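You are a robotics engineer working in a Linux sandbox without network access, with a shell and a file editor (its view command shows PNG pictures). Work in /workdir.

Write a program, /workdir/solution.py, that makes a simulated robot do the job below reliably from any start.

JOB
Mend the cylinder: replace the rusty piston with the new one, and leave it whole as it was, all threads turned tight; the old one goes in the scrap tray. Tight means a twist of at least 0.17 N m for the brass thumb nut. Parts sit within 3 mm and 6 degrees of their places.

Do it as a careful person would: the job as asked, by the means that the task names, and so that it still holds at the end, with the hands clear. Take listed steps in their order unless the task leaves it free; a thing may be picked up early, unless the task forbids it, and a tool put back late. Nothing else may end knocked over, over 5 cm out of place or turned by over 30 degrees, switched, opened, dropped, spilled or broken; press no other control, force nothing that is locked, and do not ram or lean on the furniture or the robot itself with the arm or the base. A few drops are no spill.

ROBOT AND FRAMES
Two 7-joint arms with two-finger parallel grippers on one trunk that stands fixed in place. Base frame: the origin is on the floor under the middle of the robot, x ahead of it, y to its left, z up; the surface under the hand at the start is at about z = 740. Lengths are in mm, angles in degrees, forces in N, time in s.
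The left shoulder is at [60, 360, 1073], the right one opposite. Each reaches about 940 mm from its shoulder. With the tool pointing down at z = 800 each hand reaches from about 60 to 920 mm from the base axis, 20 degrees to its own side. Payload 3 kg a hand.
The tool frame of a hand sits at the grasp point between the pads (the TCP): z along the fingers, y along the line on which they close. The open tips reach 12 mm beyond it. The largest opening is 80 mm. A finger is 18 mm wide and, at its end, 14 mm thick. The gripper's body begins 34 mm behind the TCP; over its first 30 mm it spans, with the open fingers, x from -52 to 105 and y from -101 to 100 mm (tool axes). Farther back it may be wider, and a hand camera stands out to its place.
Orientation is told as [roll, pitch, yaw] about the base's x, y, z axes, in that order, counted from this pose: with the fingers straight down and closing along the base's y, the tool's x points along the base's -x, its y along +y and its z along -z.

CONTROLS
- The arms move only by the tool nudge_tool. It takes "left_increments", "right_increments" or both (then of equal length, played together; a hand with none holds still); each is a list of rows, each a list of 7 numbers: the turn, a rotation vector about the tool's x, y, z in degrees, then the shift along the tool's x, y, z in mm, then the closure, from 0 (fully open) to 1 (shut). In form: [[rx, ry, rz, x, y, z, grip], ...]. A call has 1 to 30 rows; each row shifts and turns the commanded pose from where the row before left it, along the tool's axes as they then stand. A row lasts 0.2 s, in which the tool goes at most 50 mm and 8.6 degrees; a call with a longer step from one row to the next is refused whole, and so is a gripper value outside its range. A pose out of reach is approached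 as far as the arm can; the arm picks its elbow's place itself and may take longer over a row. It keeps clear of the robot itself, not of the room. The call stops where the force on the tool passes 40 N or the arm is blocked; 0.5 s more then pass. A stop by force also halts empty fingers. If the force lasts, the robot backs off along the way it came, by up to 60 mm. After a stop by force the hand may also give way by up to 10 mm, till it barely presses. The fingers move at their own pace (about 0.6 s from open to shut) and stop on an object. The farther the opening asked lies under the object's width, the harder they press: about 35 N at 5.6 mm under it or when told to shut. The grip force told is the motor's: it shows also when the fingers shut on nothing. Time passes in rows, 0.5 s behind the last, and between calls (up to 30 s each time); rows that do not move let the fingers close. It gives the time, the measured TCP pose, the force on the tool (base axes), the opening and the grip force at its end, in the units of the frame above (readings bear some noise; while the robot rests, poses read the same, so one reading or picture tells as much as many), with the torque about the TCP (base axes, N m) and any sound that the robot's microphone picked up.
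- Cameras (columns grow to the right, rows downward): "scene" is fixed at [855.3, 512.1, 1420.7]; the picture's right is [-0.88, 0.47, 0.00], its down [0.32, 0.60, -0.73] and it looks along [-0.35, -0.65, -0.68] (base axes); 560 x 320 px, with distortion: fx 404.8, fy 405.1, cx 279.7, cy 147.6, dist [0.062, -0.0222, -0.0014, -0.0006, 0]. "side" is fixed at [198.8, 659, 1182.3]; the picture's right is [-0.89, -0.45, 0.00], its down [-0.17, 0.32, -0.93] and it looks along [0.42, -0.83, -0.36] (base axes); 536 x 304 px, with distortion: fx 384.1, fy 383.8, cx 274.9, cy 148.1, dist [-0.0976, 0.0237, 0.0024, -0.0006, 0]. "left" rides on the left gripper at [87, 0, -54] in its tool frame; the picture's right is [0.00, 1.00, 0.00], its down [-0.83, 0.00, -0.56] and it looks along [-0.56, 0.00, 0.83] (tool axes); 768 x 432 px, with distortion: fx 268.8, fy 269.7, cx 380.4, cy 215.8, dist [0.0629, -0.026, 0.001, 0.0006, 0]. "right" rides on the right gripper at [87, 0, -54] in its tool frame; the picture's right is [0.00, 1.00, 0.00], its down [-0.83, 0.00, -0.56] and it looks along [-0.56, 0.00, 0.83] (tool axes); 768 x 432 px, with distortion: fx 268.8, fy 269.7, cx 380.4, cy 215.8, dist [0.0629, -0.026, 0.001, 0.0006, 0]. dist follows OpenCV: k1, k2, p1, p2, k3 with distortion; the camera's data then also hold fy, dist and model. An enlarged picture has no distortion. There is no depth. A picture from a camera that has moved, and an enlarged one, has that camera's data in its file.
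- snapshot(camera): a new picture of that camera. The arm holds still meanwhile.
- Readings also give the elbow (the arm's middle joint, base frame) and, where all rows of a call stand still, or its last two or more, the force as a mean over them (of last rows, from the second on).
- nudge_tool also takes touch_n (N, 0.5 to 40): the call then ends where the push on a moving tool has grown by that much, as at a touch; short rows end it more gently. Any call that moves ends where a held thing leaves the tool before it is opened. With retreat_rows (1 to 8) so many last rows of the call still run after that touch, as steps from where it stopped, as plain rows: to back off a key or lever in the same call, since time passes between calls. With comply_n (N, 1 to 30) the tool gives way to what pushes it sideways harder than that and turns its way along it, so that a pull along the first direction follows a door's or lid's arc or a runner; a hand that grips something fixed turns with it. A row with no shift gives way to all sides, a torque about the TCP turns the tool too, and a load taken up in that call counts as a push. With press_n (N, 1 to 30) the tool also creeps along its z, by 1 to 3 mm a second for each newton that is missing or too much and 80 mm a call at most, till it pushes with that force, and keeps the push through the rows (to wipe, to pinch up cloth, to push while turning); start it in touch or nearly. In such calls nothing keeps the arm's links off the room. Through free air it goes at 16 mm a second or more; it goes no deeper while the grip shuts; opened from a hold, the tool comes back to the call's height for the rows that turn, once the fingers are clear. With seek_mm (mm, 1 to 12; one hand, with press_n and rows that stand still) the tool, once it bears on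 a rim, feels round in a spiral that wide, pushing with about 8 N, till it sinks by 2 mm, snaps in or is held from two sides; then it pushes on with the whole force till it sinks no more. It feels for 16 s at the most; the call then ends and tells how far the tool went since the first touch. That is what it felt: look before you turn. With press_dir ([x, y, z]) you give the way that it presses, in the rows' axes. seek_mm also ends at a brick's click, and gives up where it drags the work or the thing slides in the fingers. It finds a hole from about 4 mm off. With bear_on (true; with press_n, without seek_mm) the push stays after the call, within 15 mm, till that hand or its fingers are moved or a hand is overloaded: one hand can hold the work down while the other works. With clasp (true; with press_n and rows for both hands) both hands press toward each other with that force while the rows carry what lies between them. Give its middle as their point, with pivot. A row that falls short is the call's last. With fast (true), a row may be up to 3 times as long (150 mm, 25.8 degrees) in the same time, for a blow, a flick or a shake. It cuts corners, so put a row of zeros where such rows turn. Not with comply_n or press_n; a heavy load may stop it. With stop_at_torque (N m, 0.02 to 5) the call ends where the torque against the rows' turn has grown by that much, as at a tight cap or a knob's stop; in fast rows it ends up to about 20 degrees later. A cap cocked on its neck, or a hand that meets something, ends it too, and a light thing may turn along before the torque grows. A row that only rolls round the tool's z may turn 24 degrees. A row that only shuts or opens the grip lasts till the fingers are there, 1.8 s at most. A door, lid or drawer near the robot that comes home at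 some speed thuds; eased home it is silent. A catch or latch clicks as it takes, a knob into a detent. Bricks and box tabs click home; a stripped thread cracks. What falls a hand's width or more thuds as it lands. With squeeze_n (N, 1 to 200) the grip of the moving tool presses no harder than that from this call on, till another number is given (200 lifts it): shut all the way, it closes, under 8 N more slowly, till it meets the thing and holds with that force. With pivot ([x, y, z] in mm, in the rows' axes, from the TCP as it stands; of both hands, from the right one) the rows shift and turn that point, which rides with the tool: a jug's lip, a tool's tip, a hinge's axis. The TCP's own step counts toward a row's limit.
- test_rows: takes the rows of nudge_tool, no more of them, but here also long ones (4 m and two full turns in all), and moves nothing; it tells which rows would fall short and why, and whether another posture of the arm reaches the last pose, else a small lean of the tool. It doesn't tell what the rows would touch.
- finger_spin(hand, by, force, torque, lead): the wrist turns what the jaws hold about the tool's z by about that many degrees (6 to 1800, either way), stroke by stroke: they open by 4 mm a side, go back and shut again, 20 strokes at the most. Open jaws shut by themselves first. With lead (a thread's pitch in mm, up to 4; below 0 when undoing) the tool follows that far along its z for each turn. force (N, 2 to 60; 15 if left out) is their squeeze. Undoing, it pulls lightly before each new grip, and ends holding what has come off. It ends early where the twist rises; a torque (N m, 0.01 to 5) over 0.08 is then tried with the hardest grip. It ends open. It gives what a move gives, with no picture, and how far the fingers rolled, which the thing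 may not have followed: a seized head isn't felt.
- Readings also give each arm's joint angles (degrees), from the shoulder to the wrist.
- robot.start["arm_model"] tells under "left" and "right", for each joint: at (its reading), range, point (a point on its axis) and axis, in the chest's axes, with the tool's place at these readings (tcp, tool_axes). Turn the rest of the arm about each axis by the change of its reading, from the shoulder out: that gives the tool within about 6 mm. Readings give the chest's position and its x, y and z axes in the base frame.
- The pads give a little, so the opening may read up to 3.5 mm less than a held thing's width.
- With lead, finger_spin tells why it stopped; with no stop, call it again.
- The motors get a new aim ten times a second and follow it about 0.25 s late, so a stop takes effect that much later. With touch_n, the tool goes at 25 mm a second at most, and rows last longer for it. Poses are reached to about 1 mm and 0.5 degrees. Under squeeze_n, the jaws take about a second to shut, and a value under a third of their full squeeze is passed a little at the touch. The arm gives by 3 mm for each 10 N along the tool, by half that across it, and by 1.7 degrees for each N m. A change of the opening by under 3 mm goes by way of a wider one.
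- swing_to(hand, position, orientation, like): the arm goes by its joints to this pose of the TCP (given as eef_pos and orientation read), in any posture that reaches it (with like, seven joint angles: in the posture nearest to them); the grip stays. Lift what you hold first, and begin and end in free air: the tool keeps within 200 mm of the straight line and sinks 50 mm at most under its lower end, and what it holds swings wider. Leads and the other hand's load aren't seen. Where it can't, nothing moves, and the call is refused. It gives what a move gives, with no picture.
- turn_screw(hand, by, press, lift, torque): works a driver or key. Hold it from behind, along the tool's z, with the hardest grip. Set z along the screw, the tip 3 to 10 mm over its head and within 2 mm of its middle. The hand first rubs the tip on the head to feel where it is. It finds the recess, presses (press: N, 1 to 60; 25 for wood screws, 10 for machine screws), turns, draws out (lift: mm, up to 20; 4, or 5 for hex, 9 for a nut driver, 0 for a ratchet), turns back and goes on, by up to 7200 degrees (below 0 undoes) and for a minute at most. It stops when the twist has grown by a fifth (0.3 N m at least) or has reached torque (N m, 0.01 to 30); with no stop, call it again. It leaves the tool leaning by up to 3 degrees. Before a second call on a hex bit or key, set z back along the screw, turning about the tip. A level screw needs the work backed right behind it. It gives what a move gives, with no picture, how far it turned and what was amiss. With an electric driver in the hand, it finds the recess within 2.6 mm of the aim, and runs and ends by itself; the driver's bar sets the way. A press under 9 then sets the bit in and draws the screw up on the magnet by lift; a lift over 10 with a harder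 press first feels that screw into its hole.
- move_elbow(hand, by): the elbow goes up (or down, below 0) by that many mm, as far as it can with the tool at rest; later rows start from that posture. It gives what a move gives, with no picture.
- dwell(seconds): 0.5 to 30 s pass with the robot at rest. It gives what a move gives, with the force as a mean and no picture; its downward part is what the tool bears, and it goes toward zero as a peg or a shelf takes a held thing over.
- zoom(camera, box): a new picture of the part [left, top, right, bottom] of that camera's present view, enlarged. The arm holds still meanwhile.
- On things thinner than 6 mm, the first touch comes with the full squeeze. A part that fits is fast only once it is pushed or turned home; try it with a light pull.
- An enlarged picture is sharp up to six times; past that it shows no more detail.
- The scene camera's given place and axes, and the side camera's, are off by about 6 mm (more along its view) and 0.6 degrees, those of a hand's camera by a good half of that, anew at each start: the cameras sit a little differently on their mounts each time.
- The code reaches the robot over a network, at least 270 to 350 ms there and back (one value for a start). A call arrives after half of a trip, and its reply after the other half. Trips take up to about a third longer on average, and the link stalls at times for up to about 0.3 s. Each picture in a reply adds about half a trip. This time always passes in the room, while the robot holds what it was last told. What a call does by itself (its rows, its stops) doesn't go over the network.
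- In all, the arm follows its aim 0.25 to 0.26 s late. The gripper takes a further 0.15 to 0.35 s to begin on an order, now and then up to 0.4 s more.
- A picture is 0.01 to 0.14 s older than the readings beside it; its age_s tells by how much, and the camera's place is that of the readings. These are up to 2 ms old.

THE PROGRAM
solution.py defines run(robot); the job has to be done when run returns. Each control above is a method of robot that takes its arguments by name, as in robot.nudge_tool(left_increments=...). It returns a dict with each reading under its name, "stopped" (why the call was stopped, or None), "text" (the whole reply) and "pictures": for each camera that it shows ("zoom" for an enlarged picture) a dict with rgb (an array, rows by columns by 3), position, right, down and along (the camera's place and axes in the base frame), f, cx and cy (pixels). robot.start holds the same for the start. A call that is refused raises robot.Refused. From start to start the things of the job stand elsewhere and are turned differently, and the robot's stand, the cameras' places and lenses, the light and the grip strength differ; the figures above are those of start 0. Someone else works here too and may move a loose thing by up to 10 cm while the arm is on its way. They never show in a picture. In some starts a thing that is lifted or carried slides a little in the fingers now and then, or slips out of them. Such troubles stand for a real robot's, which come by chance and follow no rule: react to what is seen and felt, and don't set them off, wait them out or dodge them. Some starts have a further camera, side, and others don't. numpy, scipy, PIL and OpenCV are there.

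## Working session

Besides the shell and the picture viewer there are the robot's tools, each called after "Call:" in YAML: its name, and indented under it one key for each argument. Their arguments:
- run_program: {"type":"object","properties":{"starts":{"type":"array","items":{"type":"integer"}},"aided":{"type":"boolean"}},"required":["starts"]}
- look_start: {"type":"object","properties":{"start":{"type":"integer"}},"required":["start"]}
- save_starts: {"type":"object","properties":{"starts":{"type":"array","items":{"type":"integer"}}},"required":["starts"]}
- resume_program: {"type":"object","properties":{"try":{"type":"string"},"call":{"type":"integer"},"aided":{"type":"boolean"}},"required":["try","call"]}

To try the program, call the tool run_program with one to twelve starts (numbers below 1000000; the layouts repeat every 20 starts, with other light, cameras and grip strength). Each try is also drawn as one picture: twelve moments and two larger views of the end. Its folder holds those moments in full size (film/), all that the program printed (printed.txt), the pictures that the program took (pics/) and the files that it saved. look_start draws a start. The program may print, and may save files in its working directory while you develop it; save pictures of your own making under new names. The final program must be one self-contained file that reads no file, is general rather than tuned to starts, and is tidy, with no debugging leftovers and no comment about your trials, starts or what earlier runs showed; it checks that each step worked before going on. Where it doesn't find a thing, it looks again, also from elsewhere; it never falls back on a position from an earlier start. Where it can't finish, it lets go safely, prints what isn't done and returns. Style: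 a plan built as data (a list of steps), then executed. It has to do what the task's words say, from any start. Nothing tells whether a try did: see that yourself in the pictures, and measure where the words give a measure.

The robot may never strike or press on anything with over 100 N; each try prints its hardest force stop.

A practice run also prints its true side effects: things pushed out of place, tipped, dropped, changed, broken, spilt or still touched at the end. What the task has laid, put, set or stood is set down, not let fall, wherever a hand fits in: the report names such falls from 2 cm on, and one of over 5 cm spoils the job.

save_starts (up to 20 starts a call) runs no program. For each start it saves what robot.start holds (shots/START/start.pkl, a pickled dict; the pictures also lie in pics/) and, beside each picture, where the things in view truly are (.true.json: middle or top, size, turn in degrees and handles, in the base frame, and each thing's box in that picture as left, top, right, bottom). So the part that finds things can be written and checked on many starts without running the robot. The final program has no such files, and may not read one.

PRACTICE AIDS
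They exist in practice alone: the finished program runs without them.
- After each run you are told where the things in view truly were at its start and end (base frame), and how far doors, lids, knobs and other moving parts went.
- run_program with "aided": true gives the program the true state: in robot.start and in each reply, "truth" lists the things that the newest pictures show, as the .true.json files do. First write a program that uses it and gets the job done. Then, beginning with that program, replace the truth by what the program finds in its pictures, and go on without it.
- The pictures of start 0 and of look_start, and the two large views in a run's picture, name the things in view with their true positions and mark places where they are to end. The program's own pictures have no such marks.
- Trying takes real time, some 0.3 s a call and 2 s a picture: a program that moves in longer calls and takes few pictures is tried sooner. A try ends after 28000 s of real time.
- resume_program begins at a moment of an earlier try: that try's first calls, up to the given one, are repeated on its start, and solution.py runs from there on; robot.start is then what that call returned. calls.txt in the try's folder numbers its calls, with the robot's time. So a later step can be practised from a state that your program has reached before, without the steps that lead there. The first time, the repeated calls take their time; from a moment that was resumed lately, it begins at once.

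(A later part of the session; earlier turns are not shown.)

Call:
run_program:
  starts: [295,299,315,319]
  aided: true

```text
start 295: the program ran to its end; ended at 394 s after 162 calls; force stops 0; side effects: none; picture: runs/043_start295/film.png
truly, at the start (base frame, mm): demonstration cylinder middle [528.0, 39.0, 805.0], turned -79.0 degrees; new piston middle [751.0, 164.0, 778.0], turned 22.0 degrees; cylinder cover middle [528.0, 39.0, 841.0], turned -79.0 degrees; brass thumb nut middle [520.0, 82.0, 855.0], turned -79.0 degrees; brass thumb nut middle [537.0, -4.0, 855.0], turned -79.0 degrees; rusty piston middle [528.0, 39.0, 833.0], turned -79.0 degrees; scrap tray top [588.0, -235.0, 756.0], turned 88.0 degrees; scrap tray middle [588.0, -235.0, 767.0], turned -92.0 degrees; cylinder service board middle [535.0, 17.0, 746.0], turned -92.0 degrees; cylinder leaflet middle [872.0, 99.0, 873.0], turned -81.0 degrees
truly, at the end (base frame, mm): demonstration cylinder middle [528.0, 39.0, 805.0], turned -78.0 degrees; new piston middle [750.0, 164.0, 778.0], turned 14.0 degrees; cylinder cover middle [439.0, -209.0, 765.0], turned -90.0 degrees; brass thumb nut middle [578.0, 211.0, 759.0], turned 6.0 degrees; brass thumb nut middle [441.0, -110.0, 759.0], turned 18.0 degrees; rusty piston middle [588.0, -233.0, 803.0], turned -78.0 degrees; scrap tray top [588.0, -235.0, 756.0], turned 88.0 degrees; yellow light sensor middle [494.0, 669.0, 749.0], turned -15.0 degrees
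Setback while trying to fit the new piston: the hands cannot pass on the new piston.
Setback while trying to fit the new piston: the left hand cannot bring the new piston to the mat.
Setback while trying to fit the new piston: the left hand cannot bring the new piston to the mat.
Setback while trying to fit the new piston: the left hand cannot bring the new piston to the mat.
Setback while trying to fit the new piston: the left hand cannot bring the new piston to the mat.
Setback while trying to fit the new piston: the left hand cannot bring the new piston to the mat.
Setback while trying to fit the new piston: the left hand cannot bring the new piston to the mat.
Setback while trying to fit the new piston: the left hand cannot bring the new piston to the mat.
Setback while trying to fit the new piston: the left hand cannot bring the new piston to the mat.
Setback while trying to fit the new piston: the left hand cannot bring the new piston to the mat.
While stopping: the left hand cannot bring the new piston to the mat
Not done from fit the new piston

start 299: the program ran to its end; ended at 567 s after 239 calls; force stops 0; side effects: none; picture: runs/043_start299/film.png
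truly, at the start (base frame, mm): demonstration cylinder middle [514.0, -139.0, 805.0], turned -112.0 degrees; new piston middle [753.0, -40.0, 778.0], turned -121.0 degrees; cylinder cover middle [514.0, -139.0, 841.0], turned -112.0 degrees; brass thumb nut middle [531.0, -98.0, 855.0], turned -112.0 degrees; brass thumb nut middle [498.0, -179.0, 855.0], turned -112.0 degrees; rusty piston middle [514.0, -139.0, 833.0], turned -112.0 degrees; scrap tray top [603.0, -332.0, 756.0], turned 92.0 degrees; scrap tray middle [603.0, -332.0, 767.0], turned -88.0 degrees; cylinder service board middle [535.0, -84.0, 746.0], turned -88.0 degrees; cylinder leaflet middle [875.0, -131.0, 873.0], turned -84.0 degrees
truly, at the end (base frame, mm): demonstration cylinder middle [514.0, -138.0, 805.0], turned -112.0 degrees; new piston middle [514.0, -138.0, 833.0], turned -56.0 degrees; cylinder cover middle [560.0, 150.0, 765.0], turned -105.0 degrees; brass thumb nut middle [580.0, 31.0, 759.0], turned 12.0 degrees; brass thumb nut middle [479.0, 51.0, 759.0], turned 7.0 degrees; rusty piston middle [601.0, -331.0, 803.0], turned -119.0 degrees; scrap tray top [603.0, -332.0, 756.0], turned 92.0 degrees; cylinder service board middle [535.0, -84.0, 746.0], turned -88.0 degrees; scrap tray middle [603.0, -332.0, 767.0], turned -88.0 degrees; cylinder leaflet middle [875.0, -131.0, 873.0], turned -84.0 degrees
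Setback while trying to fit the new piston: the left hand missed the new piston.
FINISHED at call 239

start 315: the program ran to its end; ended at 766 s after 349 calls; force stops 0; side effects: none; picture: runs/043_start315/film.png
truly, at the start (base frame, mm): demonstration cylinder middle [528.0, 39.0, 805.0], turned -79.0 degrees; new piston middle [751.0, 164.0, 778.0], turned 22.0 degrees; cylinder cover middle [528.0, 39.0, 841.0], turned -79.0 degrees; brass thumb nut middle [520.0, 82.0, 855.0], turned -79.0 degrees; brass thumb nut middle [537.0, -4.0, 855.0], turned -79.0 degrees; rusty piston middle [528.0, 39.0, 833.0], turned -79.0 degrees; scrap tray top [588.0, -235.0, 756.0], turned 88.0 degrees; scrap tray middle [588.0, -235.0, 767.0], turned -92.0 degrees; cylinder service board middle [535.0, 17.0, 746.0], turned -92.0 degrees
truly, at the end (base frame, mm): demonstration cylinder middle [529.0, 39.0, 805.0], turned -78.0 degrees; new piston middle [529.0, 38.0, 833.0], turned -49.0 degrees; cylinder cover middle [479.0, 189.0, 765.0], turned -75.0 degrees; brass thumb nut middle [581.0, 211.0, 759.0], turned 13.0 degrees; brass thumb nut middle [437.0, -131.0, 759.0], turned 10.0 degrees; rusty piston middle [589.0, -233.0, 803.0], turned -77.0 degrees; scrap tray top [588.0, -235.0, 756.0], turned 88.0 degrees; cylinder service board middle [536.0, 17.0, 746.0], turned -92.0 degrees; scrap tray middle [588.0, -235.0, 767.0], turned -92.0 degrees; cylinder leaflet middle [872.0, 99.0, 873.0], turned -81.0 degrees; yellow light sensor middle [494.0, 669.0, 749.0], turned -15.0 degrees
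Setback while trying to take off the first nut: the first nut slipped out of the fingers.
Setback while trying to fit the new piston: the right hand missed the new piston.
Setback while trying to fit the new piston: the left arm did not get where it was going.
Setback while trying to fit the new piston: the left arm did not get where it was going.
Setback while trying to fit the new piston: the new piston slipped out of the fingers.
FINISHED at call 349

start 319: the program ran to its end; ended at 383 s after 167 calls; force stops 0; side effects: none; picture: runs/043_start319/film.png
truly, at the start (base frame, mm): demonstration cylinder middle [514.0, -139.0, 805.0], turned -112.0 degrees; new piston middle [753.0, -40.0, 778.0], turned -121.0 degrees; cylinder cover middle [514.0, -139.0, 841.0], turned -112.0 degrees; brass thumb nut middle [531.0, -98.0, 855.0], turned -112.0 degrees; brass thumb nut middle [498.0, -179.0, 855.0], turned -112.0 degrees; rusty piston middle [514.0, -139.0, 833.0], turned -112.0 degrees; scrap tray top [603.0, -332.0, 756.0], turned 92.0 degrees; scrap tray middle [603.0, -332.0, 767.0], turned -88.0 degrees; cylinder service board middle [535.0, -84.0, 746.0], turned -88.0 degrees
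truly, at the end (base frame, mm): demonstration cylinder middle [514.0, -138.0, 805.0], turned -112.0 degrees; new piston middle [753.0, -42.0, 777.0], turned -121.0 degrees; cylinder cover middle [560.0, 151.0, 765.0], turned -105.0 degrees; brass thumb nut middle [580.0, 30.0, 759.0], turned 15.0 degrees; brass thumb nut middle [478.0, 50.0, 759.0], turned 7.0 degrees; rusty piston middle [599.0, -332.0, 803.0], turned -119.0 degrees; scrap tray top [603.0, -332.0, 756.0], turned 92.0 degrees; yellow light sensor middle [494.0, 619.0, 749.0], turned -15.0 degrees; scrap tray middle [603.0, -332.0, 767.0], turned -88.0 degrees
Setback while trying to fit the new piston: the hands cannot pass on the new piston.
Setback while trying to fit the new piston: the right hand cannot bring the new piston to the mat.
Setback while trying to fit the new piston: the right hand cannot bring the new piston to the mat.
Setback while trying to fit the new piston: the right hand cannot bring the new piston to the mat.
Setback while trying to fit the new piston: the right hand cannot bring the new piston to the mat.
Setback while trying to fit the new piston: the right hand cannot bring the new piston to the mat.
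Setback while trying to fit the new piston: the right hand cannot bring the new piston to the mat.
Setback while trying to fit the new piston: the right hand cannot bring the new piston to the mat.
Setback while trying to fit the new piston: the right hand cannot bring the new piston to the mat.
Setback while trying to fit the new piston: the right hand cannot bring the new piston to the mat.
While stopping: the right hand cannot bring the new piston to the mat
Not done from fit the new piston
```

```bash
cd /workdir && cat src/p4.py
```

```text
# ---------------------------------------------------------------- the bench

CELL = 4.0
GRID_X, GRID_Y = np.arange(200, 1050, CELL), np.arange(-750, 750, CELL)
GRID = np.stack(np.meshgrid(GRID_X, GRID_Y, [MAT_LEVEL], indexing="ij"), axis=-1)[:, :, 0]


def cells(points):
    """The indices of the grid cells under points."""
    indices = np.round((points[:, :2] - GRID[0, 0, :2]) / CELL).astype(int)
    return tuple(np.clip(indices, 0, np.subtract(GRID.shape[:2], 1)).T)


def columns(points):
    """Points with more below them, down to the table: what a hand meets on its way down."""
    return np.concatenate([points[points[:, 2] - drop > TABLE_LEVEL] - (0, 0, drop) for drop in range(0, 140, 20)])


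class Bench:
    """What is known of the things on the table."""

    def __init__(self):
        self.nuts = [Thing(name, NUT, frame((side * STUD_OFFSET, 0, NUT_SEAT)), STUD_TOP - NUT_SEAT, True)
                     for name, side in (("first nut", -1), ("second nut", 1))]
        self.cover = Thing("cover", COVER, frame((0, 0, COVER_SEAT)), ROD_TOP - COVER_SEAT, True)
        self.tray = Thing("scrap tray", TRAY)
        self.things = {thing.name: thing for thing in (
            *self.nuts, self.cover, self.tray,
            Thing("rusty piston", RUSTY_PISTON, frame((0, 0, PISTON_SEAT)), BARREL_TOP - PISTON_SEAT, True),
            Thing("new piston", NEW_PISTON, frame((0, 0, PISTON_SEAT)), BARREL_TOP - PISTON_SEAT))}
        self.cylinder = None
        self.mat_seen = np.zeros(GRID.shape[:2], np.uint8)
        self.mat, self.mat_half = None, None    # its x points away from the robot
        self.leaflet, self.leaflet_seen = None, 100.0   # its foot runs along y; the best view showed so much of it

    def pose_of(self, thing):
        return raised(self.cylinder @ thing.seat, thing.proud) if thing.fitted else thing.pose

    def others(self, thing):
        """The other things whose places are known, with their poses."""
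        return [(other, self.pose_of(other)) for other in self.things.values()
                if other is not thing and self.pose_of(other) is not None]

    def look_alikes(self, thing):
        """The outlines of the other things of the same colour, a little widened."""
        return [apply(pose, 1.12 * (other.kind.hull - other.kind.middle) + other.kind.middle)
                for other, pose in self.others(thing)
                if other.kind.colour == thing.kind.colour and (other.fitted or other.sure)]

    def patch_of(self, view, thing, pose, within):
        return view.patch_of(thing.kind, pose, within, self.look_alikes(thing))

    def beyond_mat(self, points):
        return (abs(apply(inverse(self.mat), points)[..., :2]) - self.mat_half).max(-1)

    def in_tray(self, point, margin=0.0):
        return bool(np.all(abs(apply(inverse(self.tray.pose), point)[:2]) < TRAY_HALF - margin))

    # ---- taking in views

    def take_in(self, view):
        """Bring everything up to date from a wide view; gives the loose things that it shows."""
        self.note_mat(view)
        if self.mat is not None and self.cylinder is None:
            self.cylinder = self.under_brass(view)
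        if self.cylinder is None:
            return []
        self.note_cylinder(view, 4.0)
        self.note_leaflet(view)
        return [thing for thing in self.things.values() if not thing.fitted and self.note_thing(view, thing)]

    def note_mat(self, view):
        bare = view.sample(view.mask("mat"), GRID, 0.0) > 0.5
        self.mat_seen |= cv2.morphologyEx(bare.astype(np.uint8), cv2.MORPH_OPEN, np.ones((7, 7), np.uint8))
        count, labels, stats, _ = cv2.connectedComponentsWithStats(self.mat_seen)
        pieces = [i for i in range(1, count) if stats[i, cv2.CC_STAT_AREA] * CELL ** 2 > 10000]
        if pieces:
            points = GRID[np.isin(labels, pieces)][:, :2]
            middle, _, angle = cv2.minAreaRect(points.astype(np.float32))
            self.mat = upright((*middle, MAT_LEVEL), nearest_angle(angle, 0, 90))
            self.mat_half = abs((points - middle) @ self.mat[:2, :2]).max(0)

    def note_leaflet(self, view):
        """Look behind the mat for the straight line where bare table gives way to paper."""
        gaps, alongs = np.arange(0, 220, 3.0), np.arange(-400, 400, 8.0)
        points = np.stack(np.meshgrid(gaps, alongs, [0.0], indexing="ij"), axis=-1)[:, :, 0]
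        masks = [view.mask(colour) for colour in ("wood", "metal")]
        for yaw in np.arange(-15, 16, 1.5):
            edge = self.mat @ upright((self.mat_half[0], 0, TABLE_LEVEL - MAT_LEVEL), yaw)
            wood, paper = (view.sample(mask, apply(edge, points), 0.0) for mask in masks)
            lengths = 8.0 * (wood[:-3] * paper[3:]).sum(1)
            if lengths.max() > self.leaflet_seen:
                self.leaflet, self.leaflet_seen = edge @ frame((gaps[lengths.argmax()], 0, 0)), lengths.max()

    def under_brass(self, view):
        """The rough pose of the whole cylinder, by its two nuts with the bush between them, or None."""
        height = MAT_LEVEL + NUT_SEAT + NUT.middle[2]
        patches = view.patches("brass", view.at_height((0, 0), height))
        brass = [view.at_height(patch.middle, height) for patch in patches]
        for one, bush, other in permutations(brass, 3):
            (x, y, _), middle = other - one, (one + other) / 2
            if (abs(np.hypot(x, y) - 2 * STUD_OFFSET) < 9 and np.linalg.norm(bush - middle) < 18
                    and self.beyond_mat(middle) < 0):
                return upright((*middle[:2], MAT_LEVEL), np.degrees(np.arctan2(y, x)))
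        return None

    def cylinder_guesses(self, view):
        yield self.cylinder
        yield self.under_brass(view)
        yield search_plate(view, BASE_PLATE, GRID_X, GRID_Y, yaw_of(self.cylinder) + np.arange(-48, 49, 4))

    def note_cylinder(self, view, tolerance):
        """Check the cylinder's place by its base plate and follow it if it has moved; gives whether it was seen."""
        def fit(guess):
            cover = guess @ self.cover.seat if self.cover.fitted else self.cover.pose
            return fit_plate(view, BASE_PLATE, guess, apply(cover, COVER.skin))

        fits = (fit(guess) for guess in self.cylinder_guesses(view) if guess is not None)
        pose = next((pose for pose in fits if pose is not None), None)
        if pose is None:
            return False
        before = self.cylinder
        yaw = nearest_angle(yaw_of(pose), yaw_of(before), 180)
        moved = max(apart(upright(pose[:3, 3], yaw) @ nut.seat, before @ nut.seat) for nut in self.nuts)
        share = 0.0 if moved < tolerance else 0.5 if moved < 3 else 1.0
        self.cylinder = upright(before[:3, 3] + share * (pose - before)[:3, 3],
                                yaw_of(before) + share * (yaw - yaw_of(before)))
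        return True

    def note_thing(self, view, thing):
        """Follow a loose thing to the nearest patch that could be it; gives whether there is one."""
        kind, before = thing.kind, thing.pose
        if kind is not TRAY and before is not None and self.patch_of(view, thing, before, 8.0):
            return True
        found = [(pose, patch) for pose, patch in view.sightings(kind, self.look_alikes(thing))
                 if self.beyond_mat(pose[:3, 3]) < 70]
        if kind is TRAY:
            poses = [pose for middle, patch in found for guess in (before, *middle @ TURNS[:12:3]) if guess is not None
                     and (pose := enclosing(kind, view, patch, guess)) is not None]
        elif before is None:
            poses = sorted((pose for pose, _ in found), key=lambda pose: self.beyond_mat(pose[:3, 3]))
        else:
            poses = [upright(pose[:3, 3], heading_of(before)) for pose, _ in found if apart(pose, before) < 130]
            poses.sort(key=lambda pose: apart(pose, before))
        if poses:
            thing.pose, thing.sure = poses[0], kind is TRAY
        return bool(poses)

    def cover_on_its_back(self, view, near, within):
        """The cover's pose near a point, taking it that its bush is hidden underneath; None if no plate shows there."""
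        span = np.arange(-within - 70, within + 70, 2.0)
        cylinder = apply(self.cylinder, CYLINDER_SKIN)
        pose = search_plate(view, COVER_PLATE, near[0] + span, near[1] + span, but=[cylinder])
        if pose is not None and np.linalg.norm((pose[:3, 3] - near)[:2]) < within:
            return flipped(pose, COVER.holds[0].centre[2])
        return None

    def candidates(self, thing, views):
        """Points where the last view and an earlier one agree on a patch that could be the thing; likeliest first."""
        kind, points = thing.kind, []
        *earlier, last = [[(view, patch) for patch in view.patches(kind.colour, view.at_height((0, 0), MAT_LEVEL),
                                                                   self.look_alikes(thing))] for view in views]
        for pair in product(sum(earlier, []), last):
            if apart(pair[0][0].pose, pair[1][0].pose) > 50:
                point = crossing(pair)
                matches = [view.match(patch, kind, frame(point - kind.middle)) for view, patch in pair]
                beyond = self.beyond_mat(point)
                if (all(distance < 3 + kind.middle[2] / 4 and 0.2 < share < 2.5 for distance, share in matches)
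                        and beyond < 200 and TABLE_LEVEL - 10 < point[2] < MAT_LEVEL + (170 if beyond < 0 else 45)):
                    points.append(point)
        if thing.pose is None:
            return sorted(points, key=self.beyond_mat)
        plate = self.cover_on_its_back(views[-1], thing.pose[:3, 3], 250.0) if kind is COVER and earlier else None
        return (sorted(points, key=lambda point: np.linalg.norm((point - thing.pose[:3, 3])[:2]))
                + ([] if plate is None else [plate[:3, 3]]))

    def sight_gap(self, thing, point, eye):
        """How narrowly the line of sight to a thing at a point misses the others."""
        offsets = columns(self.obstacles(thing)) - point
        return np.linalg.norm(np.cross(offsets[offsets[:, 2] > 0], unit(eye - point)), axis=1).min(initial=np.inf)

    def settle(self, thing, pose):
        """Record a measured pose, made exact where the thing rests level or sits on the cylinder."""
        if thing.kind is COVER and pose[:3, 0] @ thing.pose[:3, 0] < 0:
            pose = pose @ frame(turn=(0, 0, 180))
        offset = (inverse(self.cylinder @ thing.seat) @ pose)[:3, 3]
        thing.pose, thing.sure = pose, True
        if tilt_of(pose) < 10 and np.hypot(*offset[:2]) < 4 and offset[2] < thing.entry:
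            thing.fitted, thing.proud = True, max(offset[2], 0.0)
        elif not 5 < tilt_of(pose) < 175:
            heading = heading_of(self.cylinder if thing.kind.is_round else pose)    # so the jaws can line up with it
            pose = upright(pose[:3, 3], heading) @ frame(turn=(180 * (tilt_of(pose) > 90), 0, 0))
            foot = apply(pose, thing.kind.skin)[:, 2].min()
            levels = (TABLE_LEVEL, MAT_LEVEL + TRAY_FLOOR * self.in_tray(pose[:3, 3]), MAT_LEVEL + BASE_TOP)
            thing.pose = raised(pose, next((level - foot for level in levels if abs(level + 0.7 - foot) < 2.2), 0.0))

    def stands_on_mat(self, thing):
        return not thing.fitted and thing.sure and tilt_of(thing.pose) < 0.1 and abs(thing.pose[2, 3] - MAT_LEVEL) < 0.1

    # ---- room for the hand

    def before_leaflet(self, points):
        """How far points are, along the table, from where the leaflet may lean."""
        gap = self.mat_half[0] + LEAFLET_GAP - apply(inverse(self.mat), points)[..., 0]
        if self.leaflet is not None:
            gap = np.maximum(gap, -apply(inverse(self.leaflet), points)[..., 0])
        return gap + (points[..., 2] - TABLE_LEVEL) * np.tan(LEAFLET_SLOPE)

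    def free_height(self, pose, depth):
        """The height from which a hand that hangs this deep under its TCP can go and turn anywhere near a place."""
        over_cylinder = MAT_LEVEL + ROD_TOP + 18 + depth
        gap = self.before_leaflet(np.array([*pose[:2, 3], over_cylinder + BODY_BEHIND])) - HAND_RADIUS - 10
        return over_cylinder + np.clip(-gap / np.tan(LEAFLET_SLOPE), 0, max(0, LEAFLET_TOP - over_cylinder - 15))

    def obstacles(self, but):
        """Points on the cylinder and on all things but one."""
        return np.concatenate([apply(self.cylinder, CYLINDER_SKIN),
                               *(apply(pose, other.kind.skin) for other, pose in self.others(but))])

    def clear_heights(self, tools, load):
        """For each tool pose, the lowest height at which hand and load pass over everything, even after a slide."""
        relief = np.clip(MAT_LEVEL - self.before_leaflet(GRID) / np.tan(LEAFLET_SLOPE), MAT_LEVEL + 12, LEAFLET_TOP)
        obstacles = self.obstacles(load.thing)
        np.maximum.at(relief, cells(obstacles), obstacles[:, 2])
        relief = cv2.dilate(relief, np.ones((7, 7))) + 10
        skin = apply(load.grip, load.thing.kind.skin)
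        body = np.r_[hand_points(load.hold.width), skin, skin + (0, 0, load.thing.kind.play)]
        lifts = [(relief[cells(points)] - points[:, 2]).max() for points in (apply(tool, body) for tool in tools)]
        return np.array(tools)[:, 2, 3] + lifts

    def leeway(self, tools, load):
        """For each tool pose, the gap between the open hand and the leaflet; 0 where it would meet the table."""
        corners = np.einsum("tij,bcj->tbci", tools[:, :3, :3], corners_of(hand_boxes(load.hold.opening)))
        corners += tools[:, None, None, :3, 3]
        levels = np.where(self.beyond_mat(corners).min(2) < 6, MAT_LEVEL, TABLE_LEVEL)
        return self.before_leaflet(corners).min((1, 2)) * ((corners[..., 2].min(2) - levels).min(1) > 2)

    def parking(self, thing, arms):
        """Poses on bare mat for a thing: roomy, near the cylinder, on its own side of it and in reach of both arms."""
        radius = np.hypot(*thing.kind.skin[:, :2].T).max()
        spots = GRID[::5, ::5].reshape(-1, 3)
        room = np.minimum(CELL * cv2.distanceTransform(self.mat_seen, cv2.DIST_L2, 5)[::5, ::5].ravel(),
                          KDTree(self.obstacles(thing)[:, :2]).query(spots[:, :2])[0])
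        near, far = np.sort([np.linalg.norm((spots - arm.shoulder)[:, :2], axis=1) for arm in arms], axis=0)
        from_bore, from_seat = (np.linalg.norm((spots - pose[:3, 3])[:, :2], axis=1)
                                for pose in (self.cylinder, self.cylinder @ thing.seat))
        score = (abs(from_bore - 180) + 0.8 * (from_seat - from_bore)
                 + 3 * np.maximum(0, radius + 45 - room) + 0.7 * np.maximum(0, far - 740))
        usable = (room > radius + 8) & (near > TOOL_NEAR)
        return [upright(spot) for spot in spots[usable][np.argsort(score[usable])[:40]]]


# ---------------------------------------------------------------- choosing hand, grip and place

HOVER = 55.0        # over a thing, for a last look at it
MOST_LEAN = 58.0
MEETING = (480.0, 0.0, 1050.0)     # the hands meet at this height, over bare mat near this point
STOPS = ("mat", "other hand", "mat, as it lies")   # for a load that cannot go straight to its place; the best first


def cheapest(options, work_out, enough):
    """The best (cost, result) from (cost, option) pairs, where work_out(option) gives a further cost and a result.

    The search ends once `enough` options have proved possible.
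    """
    best = (np.inf, None)
    for cost, option in sorted(options, key=lambda pair: pair[0]):
        if cost >= best[0] or enough == 0:
            break
        more, result = work_out(option)
        enough -= bool(np.isfinite(more))
        if cost + more < best[0]:
            best = (cost + more, result)
    return best


def ways_to_hold(thing, holds, leans, exact=False):
    """(cost, load) pairs, with the earlier holds the cheaper."""
    def attitudes(hold):
        if hold.on_boss:
            return product(range(0, 360, 30), [0])
        return product([0] if thing.kind.is_round else [0, 180], leans)

    return [(0.5 * rank, Load(thing, hold, hold.grip(*attitude), exact))
            for rank, hold in enumerate(holds) for attitude in attitudes(hold)]


class Planner:
    """Works out, for the bench as it is now, how a thing gets to a place."""

    def __init__(self, bench, arms, thing, tried):
        self.bench, self.arms, self.thing = bench, arms, thing
        self.tried = tried      # (arm, tool pose) pairs that did not work out
        self.obstacles = columns(bench.obstacles(thing))
        self.spots = bench.parking(thing, arms)
        self.takings = {}       # for each arm, the (cost, load) pairs with which it could take the thing over

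    def goals(self, place):
        if place == "cylinder":
            return [self.bench.cylinder @ self.thing.seat]
        if place == "tray":
            floor = raised(self.bench.tray.pose, TRAY_FLOOR)
            return [floor] + [floor @ frame((-45 * side, 0, 19.5), (0, 90 * side, 0)) for side in (1, -1)]
        if place == "mat, as it lies":
            pose = frame(turn=turn_of(self.thing.pose))
            skin = apply(pose, self.thing.kind.skin)
            foot = frame((*skin[:, :2].mean(0), skin[:, 2].min()))
            return [spot @ turn @ inverse(foot) @ pose for spot in self.spots[:4] for turn in TURNS[::2]]
        return self.spots

    def best_tool(self, arm, load, poses, any_turn, tips=(0,), wound=0.0, near=None):
        """The cost of the best tool pose that has the load at one of these poses, and that tool pose.

        The load may be tipped about its y by any of the angles `tips`. Turning away from the pose `near` costs extra.
        """
        boxes, passes = hand_boxes(load.hold.opening), {}   # whether the hand passes the thing itself, by its slant

        def crowding(option):
            tool, leeway = option
            back, slant = inverse(tool), tuple(tool[2].round(2))
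            if slant not in passes:
                skin = columns(apply(tool @ load.grip, self.thing.kind.skin))
                passes[slant] = load.hold.on_boss or gap_to(boxes, apply(back, skin)) > 2
            room = passes[slant] and min(leeway, gap_to(boxes, apply(back, self.obstacles)))
            if room < 1:
                return np.inf, None
            again = sum(apart(tool, pose) < 15 and turned(tool, pose) < 25 for by, pose in self.tried if by is arm)
            return max(0, 25 - room) / 12 + 1.5 * again, tool

        turns = TURNS if any_turn else TURNS[:1]
        tipped = np.array([frame(turn=(0, tip, 0)) @ inverse(load.grip) for tip in tips])
        tools = np.reshape(poses, (-1, 1, 1, 4, 4)) @ turns[:, None] @ tipped
        ranks = np.arange(len(poses))[:, None, None]
        costs = 0.05 * ranks + np.abs(tips) / 4 + lean_of(tools) / 10 + arm.strain(tools, wound)
        if near is not None:
            costs += abs(nearest_angle(tool_yaw(tools) - tool_yaw(near), 0)) / 80
        possible = np.isfinite(costs) & (lean_of(tools) < MOST_LEAN) & (arm.overreach(raised(tools, 2 * HOVER)) < 0)
        options = zip(costs[possible], tools[possible], self.bench.leeway(tools[possible], load))
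        return cheapest([(cost, (tool, leeway)) for cost, tool, leeway in options if leeway > 1], crowding, 30)

    def delivery(self, arm, load, place, near=None):
        """The cost of bringing a load to a place, and the tool's pose there."""
        if place == "other hand":
            return self.meeting(arm, load)
        if place == "cylinder" and not load.exact:
            return np.inf, None
        kind, goals = self.thing.kind, self.goals(place)
        if place == "cylinder" and kind is NUT:
            return self.best_tool(arm, load, goals, True, wound=ROLL_STROKE / 2)
        if place == "cylinder":
            return self.best_tool(arm, load, goals, kind.is_round, near=near)
        if load is arm.load:    # it may sit deeper in the fingers than was planned, so that they touch down first
            goals = goals + [raised(goal, 7) for goal in goals]
        tips = (0, -12, 12) if place == "mat" and not load.exact else (0,)
        return self.best_tool(arm, load, goals, place != "mat, as it lies", tips, near=near)

    def meeting(self, giver, load):
        """The cost of passing a load on so that it can be stood on the mat; both tool poses and the new load."""
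        kind, options = self.thing.kind, []
        taker = next(arm for arm in self.arms if arm is not giver)
        skin = hand_points(load.hold.opening, load.hold.width, 14.0)
        spot = raised(min(self.spots, key=lambda spot: apart(spot, frame(MEETING))), MEETING[2] - MAT_LEVEL)
        if taker not in self.takings:
            self.takings[taker] = [(cost + self.delivery(taker, taken, "mat")[0], taken)
                                   for cost, taken in ways_to_hold(self.thing, kind.holds, kind.leans)]
        for (cost, taken), turn in product(self.takings[taker], TURNS if kind.is_round else TURNS[:1]):
            across = load.grip @ turn @ inverse(taken.grip)     # the taker's tool in the giver's frame
            if cost < np.inf and tilt_of(across) > 60 and not (load.hold.on_boss or taken.hold.on_boss):
                tools = spot @ frame(turn=(giver.side * tilt_of(across) / 2, 0, 0)) @ TURNS @ FINGERS_DOWN
                skews = np.linalg.norm(tools[:, :3, :3] @ across[:3, 2] - tools[:, :3, 2] * (1, -1, 1), axis=1)
                tools, skews = tools[skews < 0.25], skews[skews < 0.25]
                costs = cost + tilt_of(across) / 30 + 3 * skews + giver.strain(tools) + taker.strain(tools @ across)
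                options += [(total, (tool, tool @ across, taken)) for total, tool in zip(costs, tools)]

        def crowding(option):
            tool, other, taken = option
            points = apply(inverse(other) @ tool, skin)
            room = min(gap_to(hand_boxes(taken.hold.opening, taken.hold.width), points + (0, 0, back))
                       for back in (0, 20, 40))
            return max(0, 20 - room) / 6 if room > 2 else np.inf, option
        return cheapest(options, crowding, 30)

    def pick(self, place, at_work):
        """The arm, load and tool pose with which the thing is best started on its way to a place, or None."""
        thing, kind, pose = self.thing, self.thing.kind, self.bench.pose_of(self.thing)
        plain = ways_to_hold(thing, kind.holds[:1], kind.leans, exact=True) if tilt_of(pose) < 0.1 else []
        if thing.fitted and kind is NUT:
            pose = raised(pose, THREAD_LENGTH - thing.proud)
        loose = [] if thing.fitted else ways_to_hold(thing, kind.holds, range(-180, 180, 5))
        wound = 100.0 * (kind is NUT and place == "cylinder")
        for ways in (plain, loose):
            options = []
            for arm, (cost, load) in product(self.arms, ways):
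                taking, tool = self.best_tool(arm, load, [pose], kind.is_round, wound=wound * load.exact)
                options.append((cost + taking + (arm is not at_work), (arm, load, tool)))
            for to in (place, *STOPS) if ways is loose else (place, "mat"):
                _, choice = cheapest(options, lambda option: (self.delivery(*option[:2], to)[0], option), 10)
                if choice:
                    return choice
        return None
```

```bash
cd /workdir && cat src/p3.py
```

```text
# ---------------------------------------------------------------- an arm

FINGER_LENGTH, BODY_BEHIND = 12.0, 34.0     # from the TCP
HAND_RADIUS = 146.0                         # swept by the gripper's body as it rolls
WRIST_BEHIND, WRIST_ASIDE = 207.0, 88.0     # from the TCP
UPPER_ARM, FOREARM, FOREARM_KINK = 327.0, 393.0, np.radians(12.1)
WRIST_NEAR, WRIST_REACH = 275.0, 700.0      # from the shoulder
TOOL_NEAR = 400.0                           # along the table; nearer to its shoulder an upright tool is cramped
HANDS_APART = 230.0                         # along the table, for a wrist to pass the resting hand
LEAST_BEND = 10.0                           # a straighter wrist flips over
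MOST_SWIVEL = 125.0                         # of the first joint, which wanders while the upper arm is upright
ROLL_MIDDLE, ROLL_STROKE = -45.0, 288.0     # of the last joint
OVER_THINGS = 1010.0


def hand_boxes(opening, closing_to=None):
    """Wrist, body, camera and fingers as boxes in the tool's frame, by their lowest and highest corners."""
    inner = (closing_to or opening) / 2
    boxes = [[(-65, -65, -260), (65, 65, -150)], [(-52, -101, -150), (52, 101, -44)],
             [(-33, -94, -44), (33, 94, -BODY_BEHIND)], [(52, -32, -120), (98, 32, -48)]]
    for half, thick, back, front in ((9.5, 15, -12, FINGER_LENGTH), (14, 32, -BODY_BEHIND, -12)):
        boxes += [[(-half, inner, back), (half, opening / 2 + thick, front)],
                  [(-half, -opening / 2 - thick, back), (half, -inner, front)]]
    return np.array(boxes)


def hand_points(opening, closing_to=None, spacing=9.0):
    return np.concatenate([lattice(*box, spacing) for box in hand_boxes(opening, closing_to)])


def corners_of(boxes):
    return np.array([list(product(*box.T)) for box in boxes])


def gap_to(boxes, points):
    """The smallest gap between boxes and points."""
    middles, halves = boxes.mean(1).T[..., None], np.ptp(boxes, axis=1).T[..., None] / 2
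    return (abs(np.ascontiguousarray(points.T)[:, None] - middles) - halves).max(0).min()


class Arm:
    """One arm with its gripper and hand camera."""

    def __init__(self, robot, name):
        self.robot, self.name = robot, name
        self.side = 1 if name == "right" else -1
        start = robot.start
        self.shoulder = np.add(start["chest position"], start["arm_model"][name]["point"][1])
        self.rest = tool_pose((350, -480 * self.side, 1100), 0)
        self.easy_joints = start[f"{name}_joint angles"]
        self.read(start)
        self.closure = 1 - min(self.opening, 80.0) / 80
        picture = start["pictures"][name]
        self.lens, self.gains = Lens(picture), white_balance(picture, np.ones(3))
        self.mounts = [inverse(self.pose) @ camera_pose(picture)]
        self.correction = np.eye(4)     # of the camera's given pose
        self.load = None
        self.stuck = False              # whether its posture has held up a move

    def read(self, reply):
        def reading(key):
            return reply[f"{self.name}_{key}"]
        self.pose = frame(reading("eef_pos"))
        self.pose[:3, :3] = Rotation.from_euler("xyz", reading("orientation"), degrees=True).as_matrix()
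        self.pose = self.pose @ FINGERS_DOWN
        self.force = np.array(reply.get(f"{self.name}_mean force", reading("ft_force")))
        self.twist = -self.pose[:3, 2] @ reading("wrist_torque")    # against a clockwise roll
        self.opening = reading("opening")
        self.swivel, *_, self.roll = reading("joint angles")

    @property
    def mount(self):
        """The camera's given pose in the tool's frame, averaged over all looks."""
        return np.mean(self.mounts, axis=0)

    def look(self, points=None, margin=10.0):
        """A view through the hand camera, enlarged round these points if any are given."""
        if points is None:
            picture = self.robot.snapshot(camera=self.name)["pictures"][self.name]
            self.gains = white_balance(picture, self.gains)
        else:
            local = apply(inverse(self.pose @ self.mount @ self.correction), points)
            pixels = self.lens.pixels(local)
            border = margin * self.lens.focal[0] / max(local[:, 2].min(), 50.0)
            low = np.clip(pixels.min(0) - border, 0, self.lens.size - 40)
            high = np.clip(pixels.max(0) + border, low + 38, self.lens.size - 1)
            picture = self.robot.zoom(camera=self.name, box=[int(v) for v in (*low, *high)])["pictures"]["zoom"]
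        view = View(picture, self.gains, self.correction)
        self.mounts.append(inverse(self.pose) @ view.given)
        self.pose[:3, 3] = apply(view.given, inverse(self.mount)[:3, 3])
        return view

    # ---- reach

    def bearing(self, point):
        offset = point - self.shoulder
        return np.degrees(np.arctan2(offset[..., 1], offset[..., 0]))

    def forearm(self, tool):
        """The forearm's direction with the elbow up, and by how many degrees the wrist or elbow is then cramped."""
        z = tool[..., :3, 2]
        hub = tool[..., :3, 3] - WRIST_BEHIND * z - self.shoulder
        aside = unit(np.cross(z, np.cross(unit(hub * (1, 1, 0)) - (0, 0, 0.6), z)))
        wrist = hub - WRIST_ASIDE * aside
        span = np.linalg.norm(wrist, axis=-1, keepdims=True)
        fold = np.arccos(np.clip((FOREARM ** 2 + span ** 2 - UPPER_ARM ** 2) / (2 * FOREARM * span), -1, 1))
        pitch = np.arcsin(wrist[..., 2:] / span) - fold - FOREARM_KINK
        forearm = np.cos(pitch) * unit(wrist * (1, 1, 0)) + np.sin(pitch) * (0, 0, 1)
        bend = np.degrees(np.arcsin(np.clip((forearm * aside).sum(-1), -1, 1)))
        return forearm, np.maximum(LEAST_BEND - bend, (WRIST_NEAR - span[..., 0]) / 5)

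    def middle_yaw(self, tool):
        """The yaw at which the last joint is in the middle of its range, for a tool at this place and lean."""
        x, y, _ = along_axes(tool, np.cross(self.forearm(tool)[0], tool[..., :3, 2]))
        yaw = tool_yaw(tool) + np.degrees(np.arctan2(x, y))
        return nearest_angle(yaw, self.bearing(tool[..., :3, 3])) - self.side * ROLL_MIDDLE

    def yaw(self):
        """The tool's yaw, counted on through whole turns as the last joint has it."""
        return nearest_angle(tool_yaw(self.pose), self.middle_yaw(self.pose) - self.side * (self.roll - ROLL_MIDDLE))

    def roll_room(self, way):
        """How far the tool can still roll clockwise (way 1) or the other way (-1)."""
        return ROLL_STROKE / 2 + way * (self.yaw() - self.middle_yaw(self.pose))

    def overreach(self, tool):
        """By how many mm a pose lies beyond comfortable reach, or too near the place where the other hand rests."""
        x, y, z = along_axes(tool, self.shoulder - tool[..., :3, 3])
        from_other = np.linalg.norm(withdrawn(tool, WRIST_BEHIND)[..., :2, 3] - self.rest[:2, 3] * (1, -1), axis=-1)
        return np.maximum(np.hypot(z + WRIST_BEHIND, np.hypot(x, y) - WRIST_ASIDE) - WRIST_REACH,
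                          HANDS_APART - from_other)

    def strain(self, tool, wound=0.0):
        """How ill a pose suits the arm, which is best wound this far back from the middle of its clockwise roll."""
        roll = nearest_angle(tool_yaw(tool) - self.middle_yaw(tool), 0)
        overreach, cramp = self.overreach(tool), self.forearm(tool)[1]
        return np.where((overreach > 0) | (cramp > 0) | (abs(roll) > max(130, wound + 6)), np.inf,
                        abs(roll - wound) / 120 + np.maximum(0, overreach + 50) / 40 + np.maximum(0, cramp + 12) / 8)

    def within_reach(self, tool):
        """A high, upright pose, shifted to or from the shoulder as far as the arm needs."""
        while self.overreach(tool) > 0 or self.forearm(tool)[1] > 0:
            tool = frame(unit((self.shoulder - tool[:3, 3]) * (1, 1, 0)) * 5 * np.sign(self.overreach(tool))) @ tool
        return tool

    # ---- moving

    def row(self, turn=(0, 0, 0), shift=(0, 0, 0)):
        return [*map(float, turn), *map(float, shift), float(self.closure)]

    def jaw_rows(self, opening):
        self.closure = 1 - opening / 80
        return [self.row()]

    def roll_rows(self, angle, step=24.0):
        count = int(np.ceil(abs(angle) / step))
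        return [self.row(turn=(0, 0, angle / count)) for _ in range(count)]

    def path(self, targets, step):
        """Poses a row apart on straight moves through the targets; a wide turn goes as the last joint allows."""
        poses, first = [self.pose], self.yaw()
        for target in targets:
            here = poses[-1]
            last = nearest_angle(tool_yaw(target), first)
            if abs(last - first) > 10:
                last = nearest_angle(last, self.middle_yaw(target))
            lean = frame(turn=(0, 0, -first)) @ here
            change = turn_of(inverse(lean) @ frame(turn=(0, 0, -last)) @ target)
            angle = abs(last - first) + np.linalg.norm(change)
            count = max(1, int(np.ceil(max(apart(here, target) / step, angle / 8))))
            for share in np.arange(1, count + 1) / count:
                pose = frame(turn=(0, 0, first + share * (last - first))) @ lean @ frame(turn=share * change)
                pose[:3, 3] = here[:3, 3] + share * (target[:3, 3] - here[:3, 3])
                poses.append(pose)
            first = last
        return poses

    def rows_through(self, targets, step):
        poses = self.path(targets, step)
        steps = [inverse(a) @ b for a, b in zip(poses, poses[1:])]
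        return [self.row(turn_of(s), s[:3, 3]) for s in steps]

    def play(self, rows, **options):
        """Run rows; gives the reason if they were stopped. Notices a lost load."""
        stopped = None
        for first in range(0, len(rows), 30):
            reply = self.robot.nudge_tool(**{f"{self.name}_increments": rows[first:first + 30]}, **options)
            self.read(reply)
            stopped = reply["stopped"]
            if self.load:
                self.load.thing.pose = self.pose @ self.load.grip
                if self.opening < self.load.hold.width - 4 or "left the tool" in (stopped or ""):
                    self.lose_load()
            if stopped:
                break
        return stopped

    def lose_load(self):
        lost, self.load = self.load.thing, None
        lost.sure = False
        raise Setback(f"the {lost.name} slipped out of the fingers")

    def set_jaws(self, opening, **options):
        self.play(self.jaw_rows(opening), **options)

    def glide(self, targets, step=35.0):
        """Move through free air."""
        stopped = self.play(self.rows_through(targets, step))
        if stopped or apart(self.pose, targets[-1]) > 12 or turned(self.pose, targets[-1]) > 8:
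            self.stuck = True
            raise Setback(f"the {self.name} arm did not get where it was going")

    def move(self, *targets, step=35.0):
        """Move through free air, with a pause at each corner so that it is not cut."""
        self.glide(np.repeat(targets, 2, axis=0)[:-1], step)

    def creep(self, target, force=6.0, step=5.0):
        """Move slowly until something is touched; gives whether it was."""
        return bool(self.play(self.rows_through([target], step), touch_n=force))

    def approach(self, target):
        """Creep to a pose where nothing should be in the way, and take out most of the error that is left."""
        for _ in range(4):
            error = target[:3, 3] - self.pose[:3, 3]
            way = np.linalg.norm(error * (1, 1, 0.6))
            if way < 1.0 and turned(self.pose, target) < 1.0:
                break
            short = 14 * unit(error) if way > 15 else 0.3 * error * (way < 4)
            if self.creep(frame(-short) @ target):
                if apart(self.pose, target) > 3:
                    raise Setback(f"something is in the way of the {self.name} hand")
                break

    def feel_for_hole(self):
        """Press the load down lightly and circle with it until it sinks in."""
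        self.play([self.row()] * 3, press_n=8.0, seek_mm=4.0, press_dir=(-self.pose[2, :3]).tolist())

    def rise(self, height):
        if self.pose[2, 3] < height - 3:
            self.move(raised(self.pose, height - self.pose[2, 3]), step=20.0)

    def unknot(self):
        """Leave a bad posture: elbow and hand up, toward the rest pose as far as that goes, then by the joints."""
        self.stuck = False
        for _ in range(3):
            if self.pose[2, 3] < OVER_THINGS - 15:
                self.read(self.robot.move_elbow(hand=self.name, by=150))
                self.play(self.rows_through([raised(self.pose, OVER_THINGS - self.pose[2, 3])], 20.0))
        self.rise(OVER_THINGS - 15)
        self.play(self.rows_through([self.rest], 35.0))
        self.read(self.robot.swing_to(hand=self.name, position=self.rest[:3, 3].tolist(), orientation=[0, 0, 0],
                                      like=list(self.easy_joints)))

    def go_to_rest(self):
        if apart(self.pose, self.rest) > 20:
            self.move(raised(self.pose, max(0, OVER_THINGS - self.pose[2, 3])), self.rest)
```

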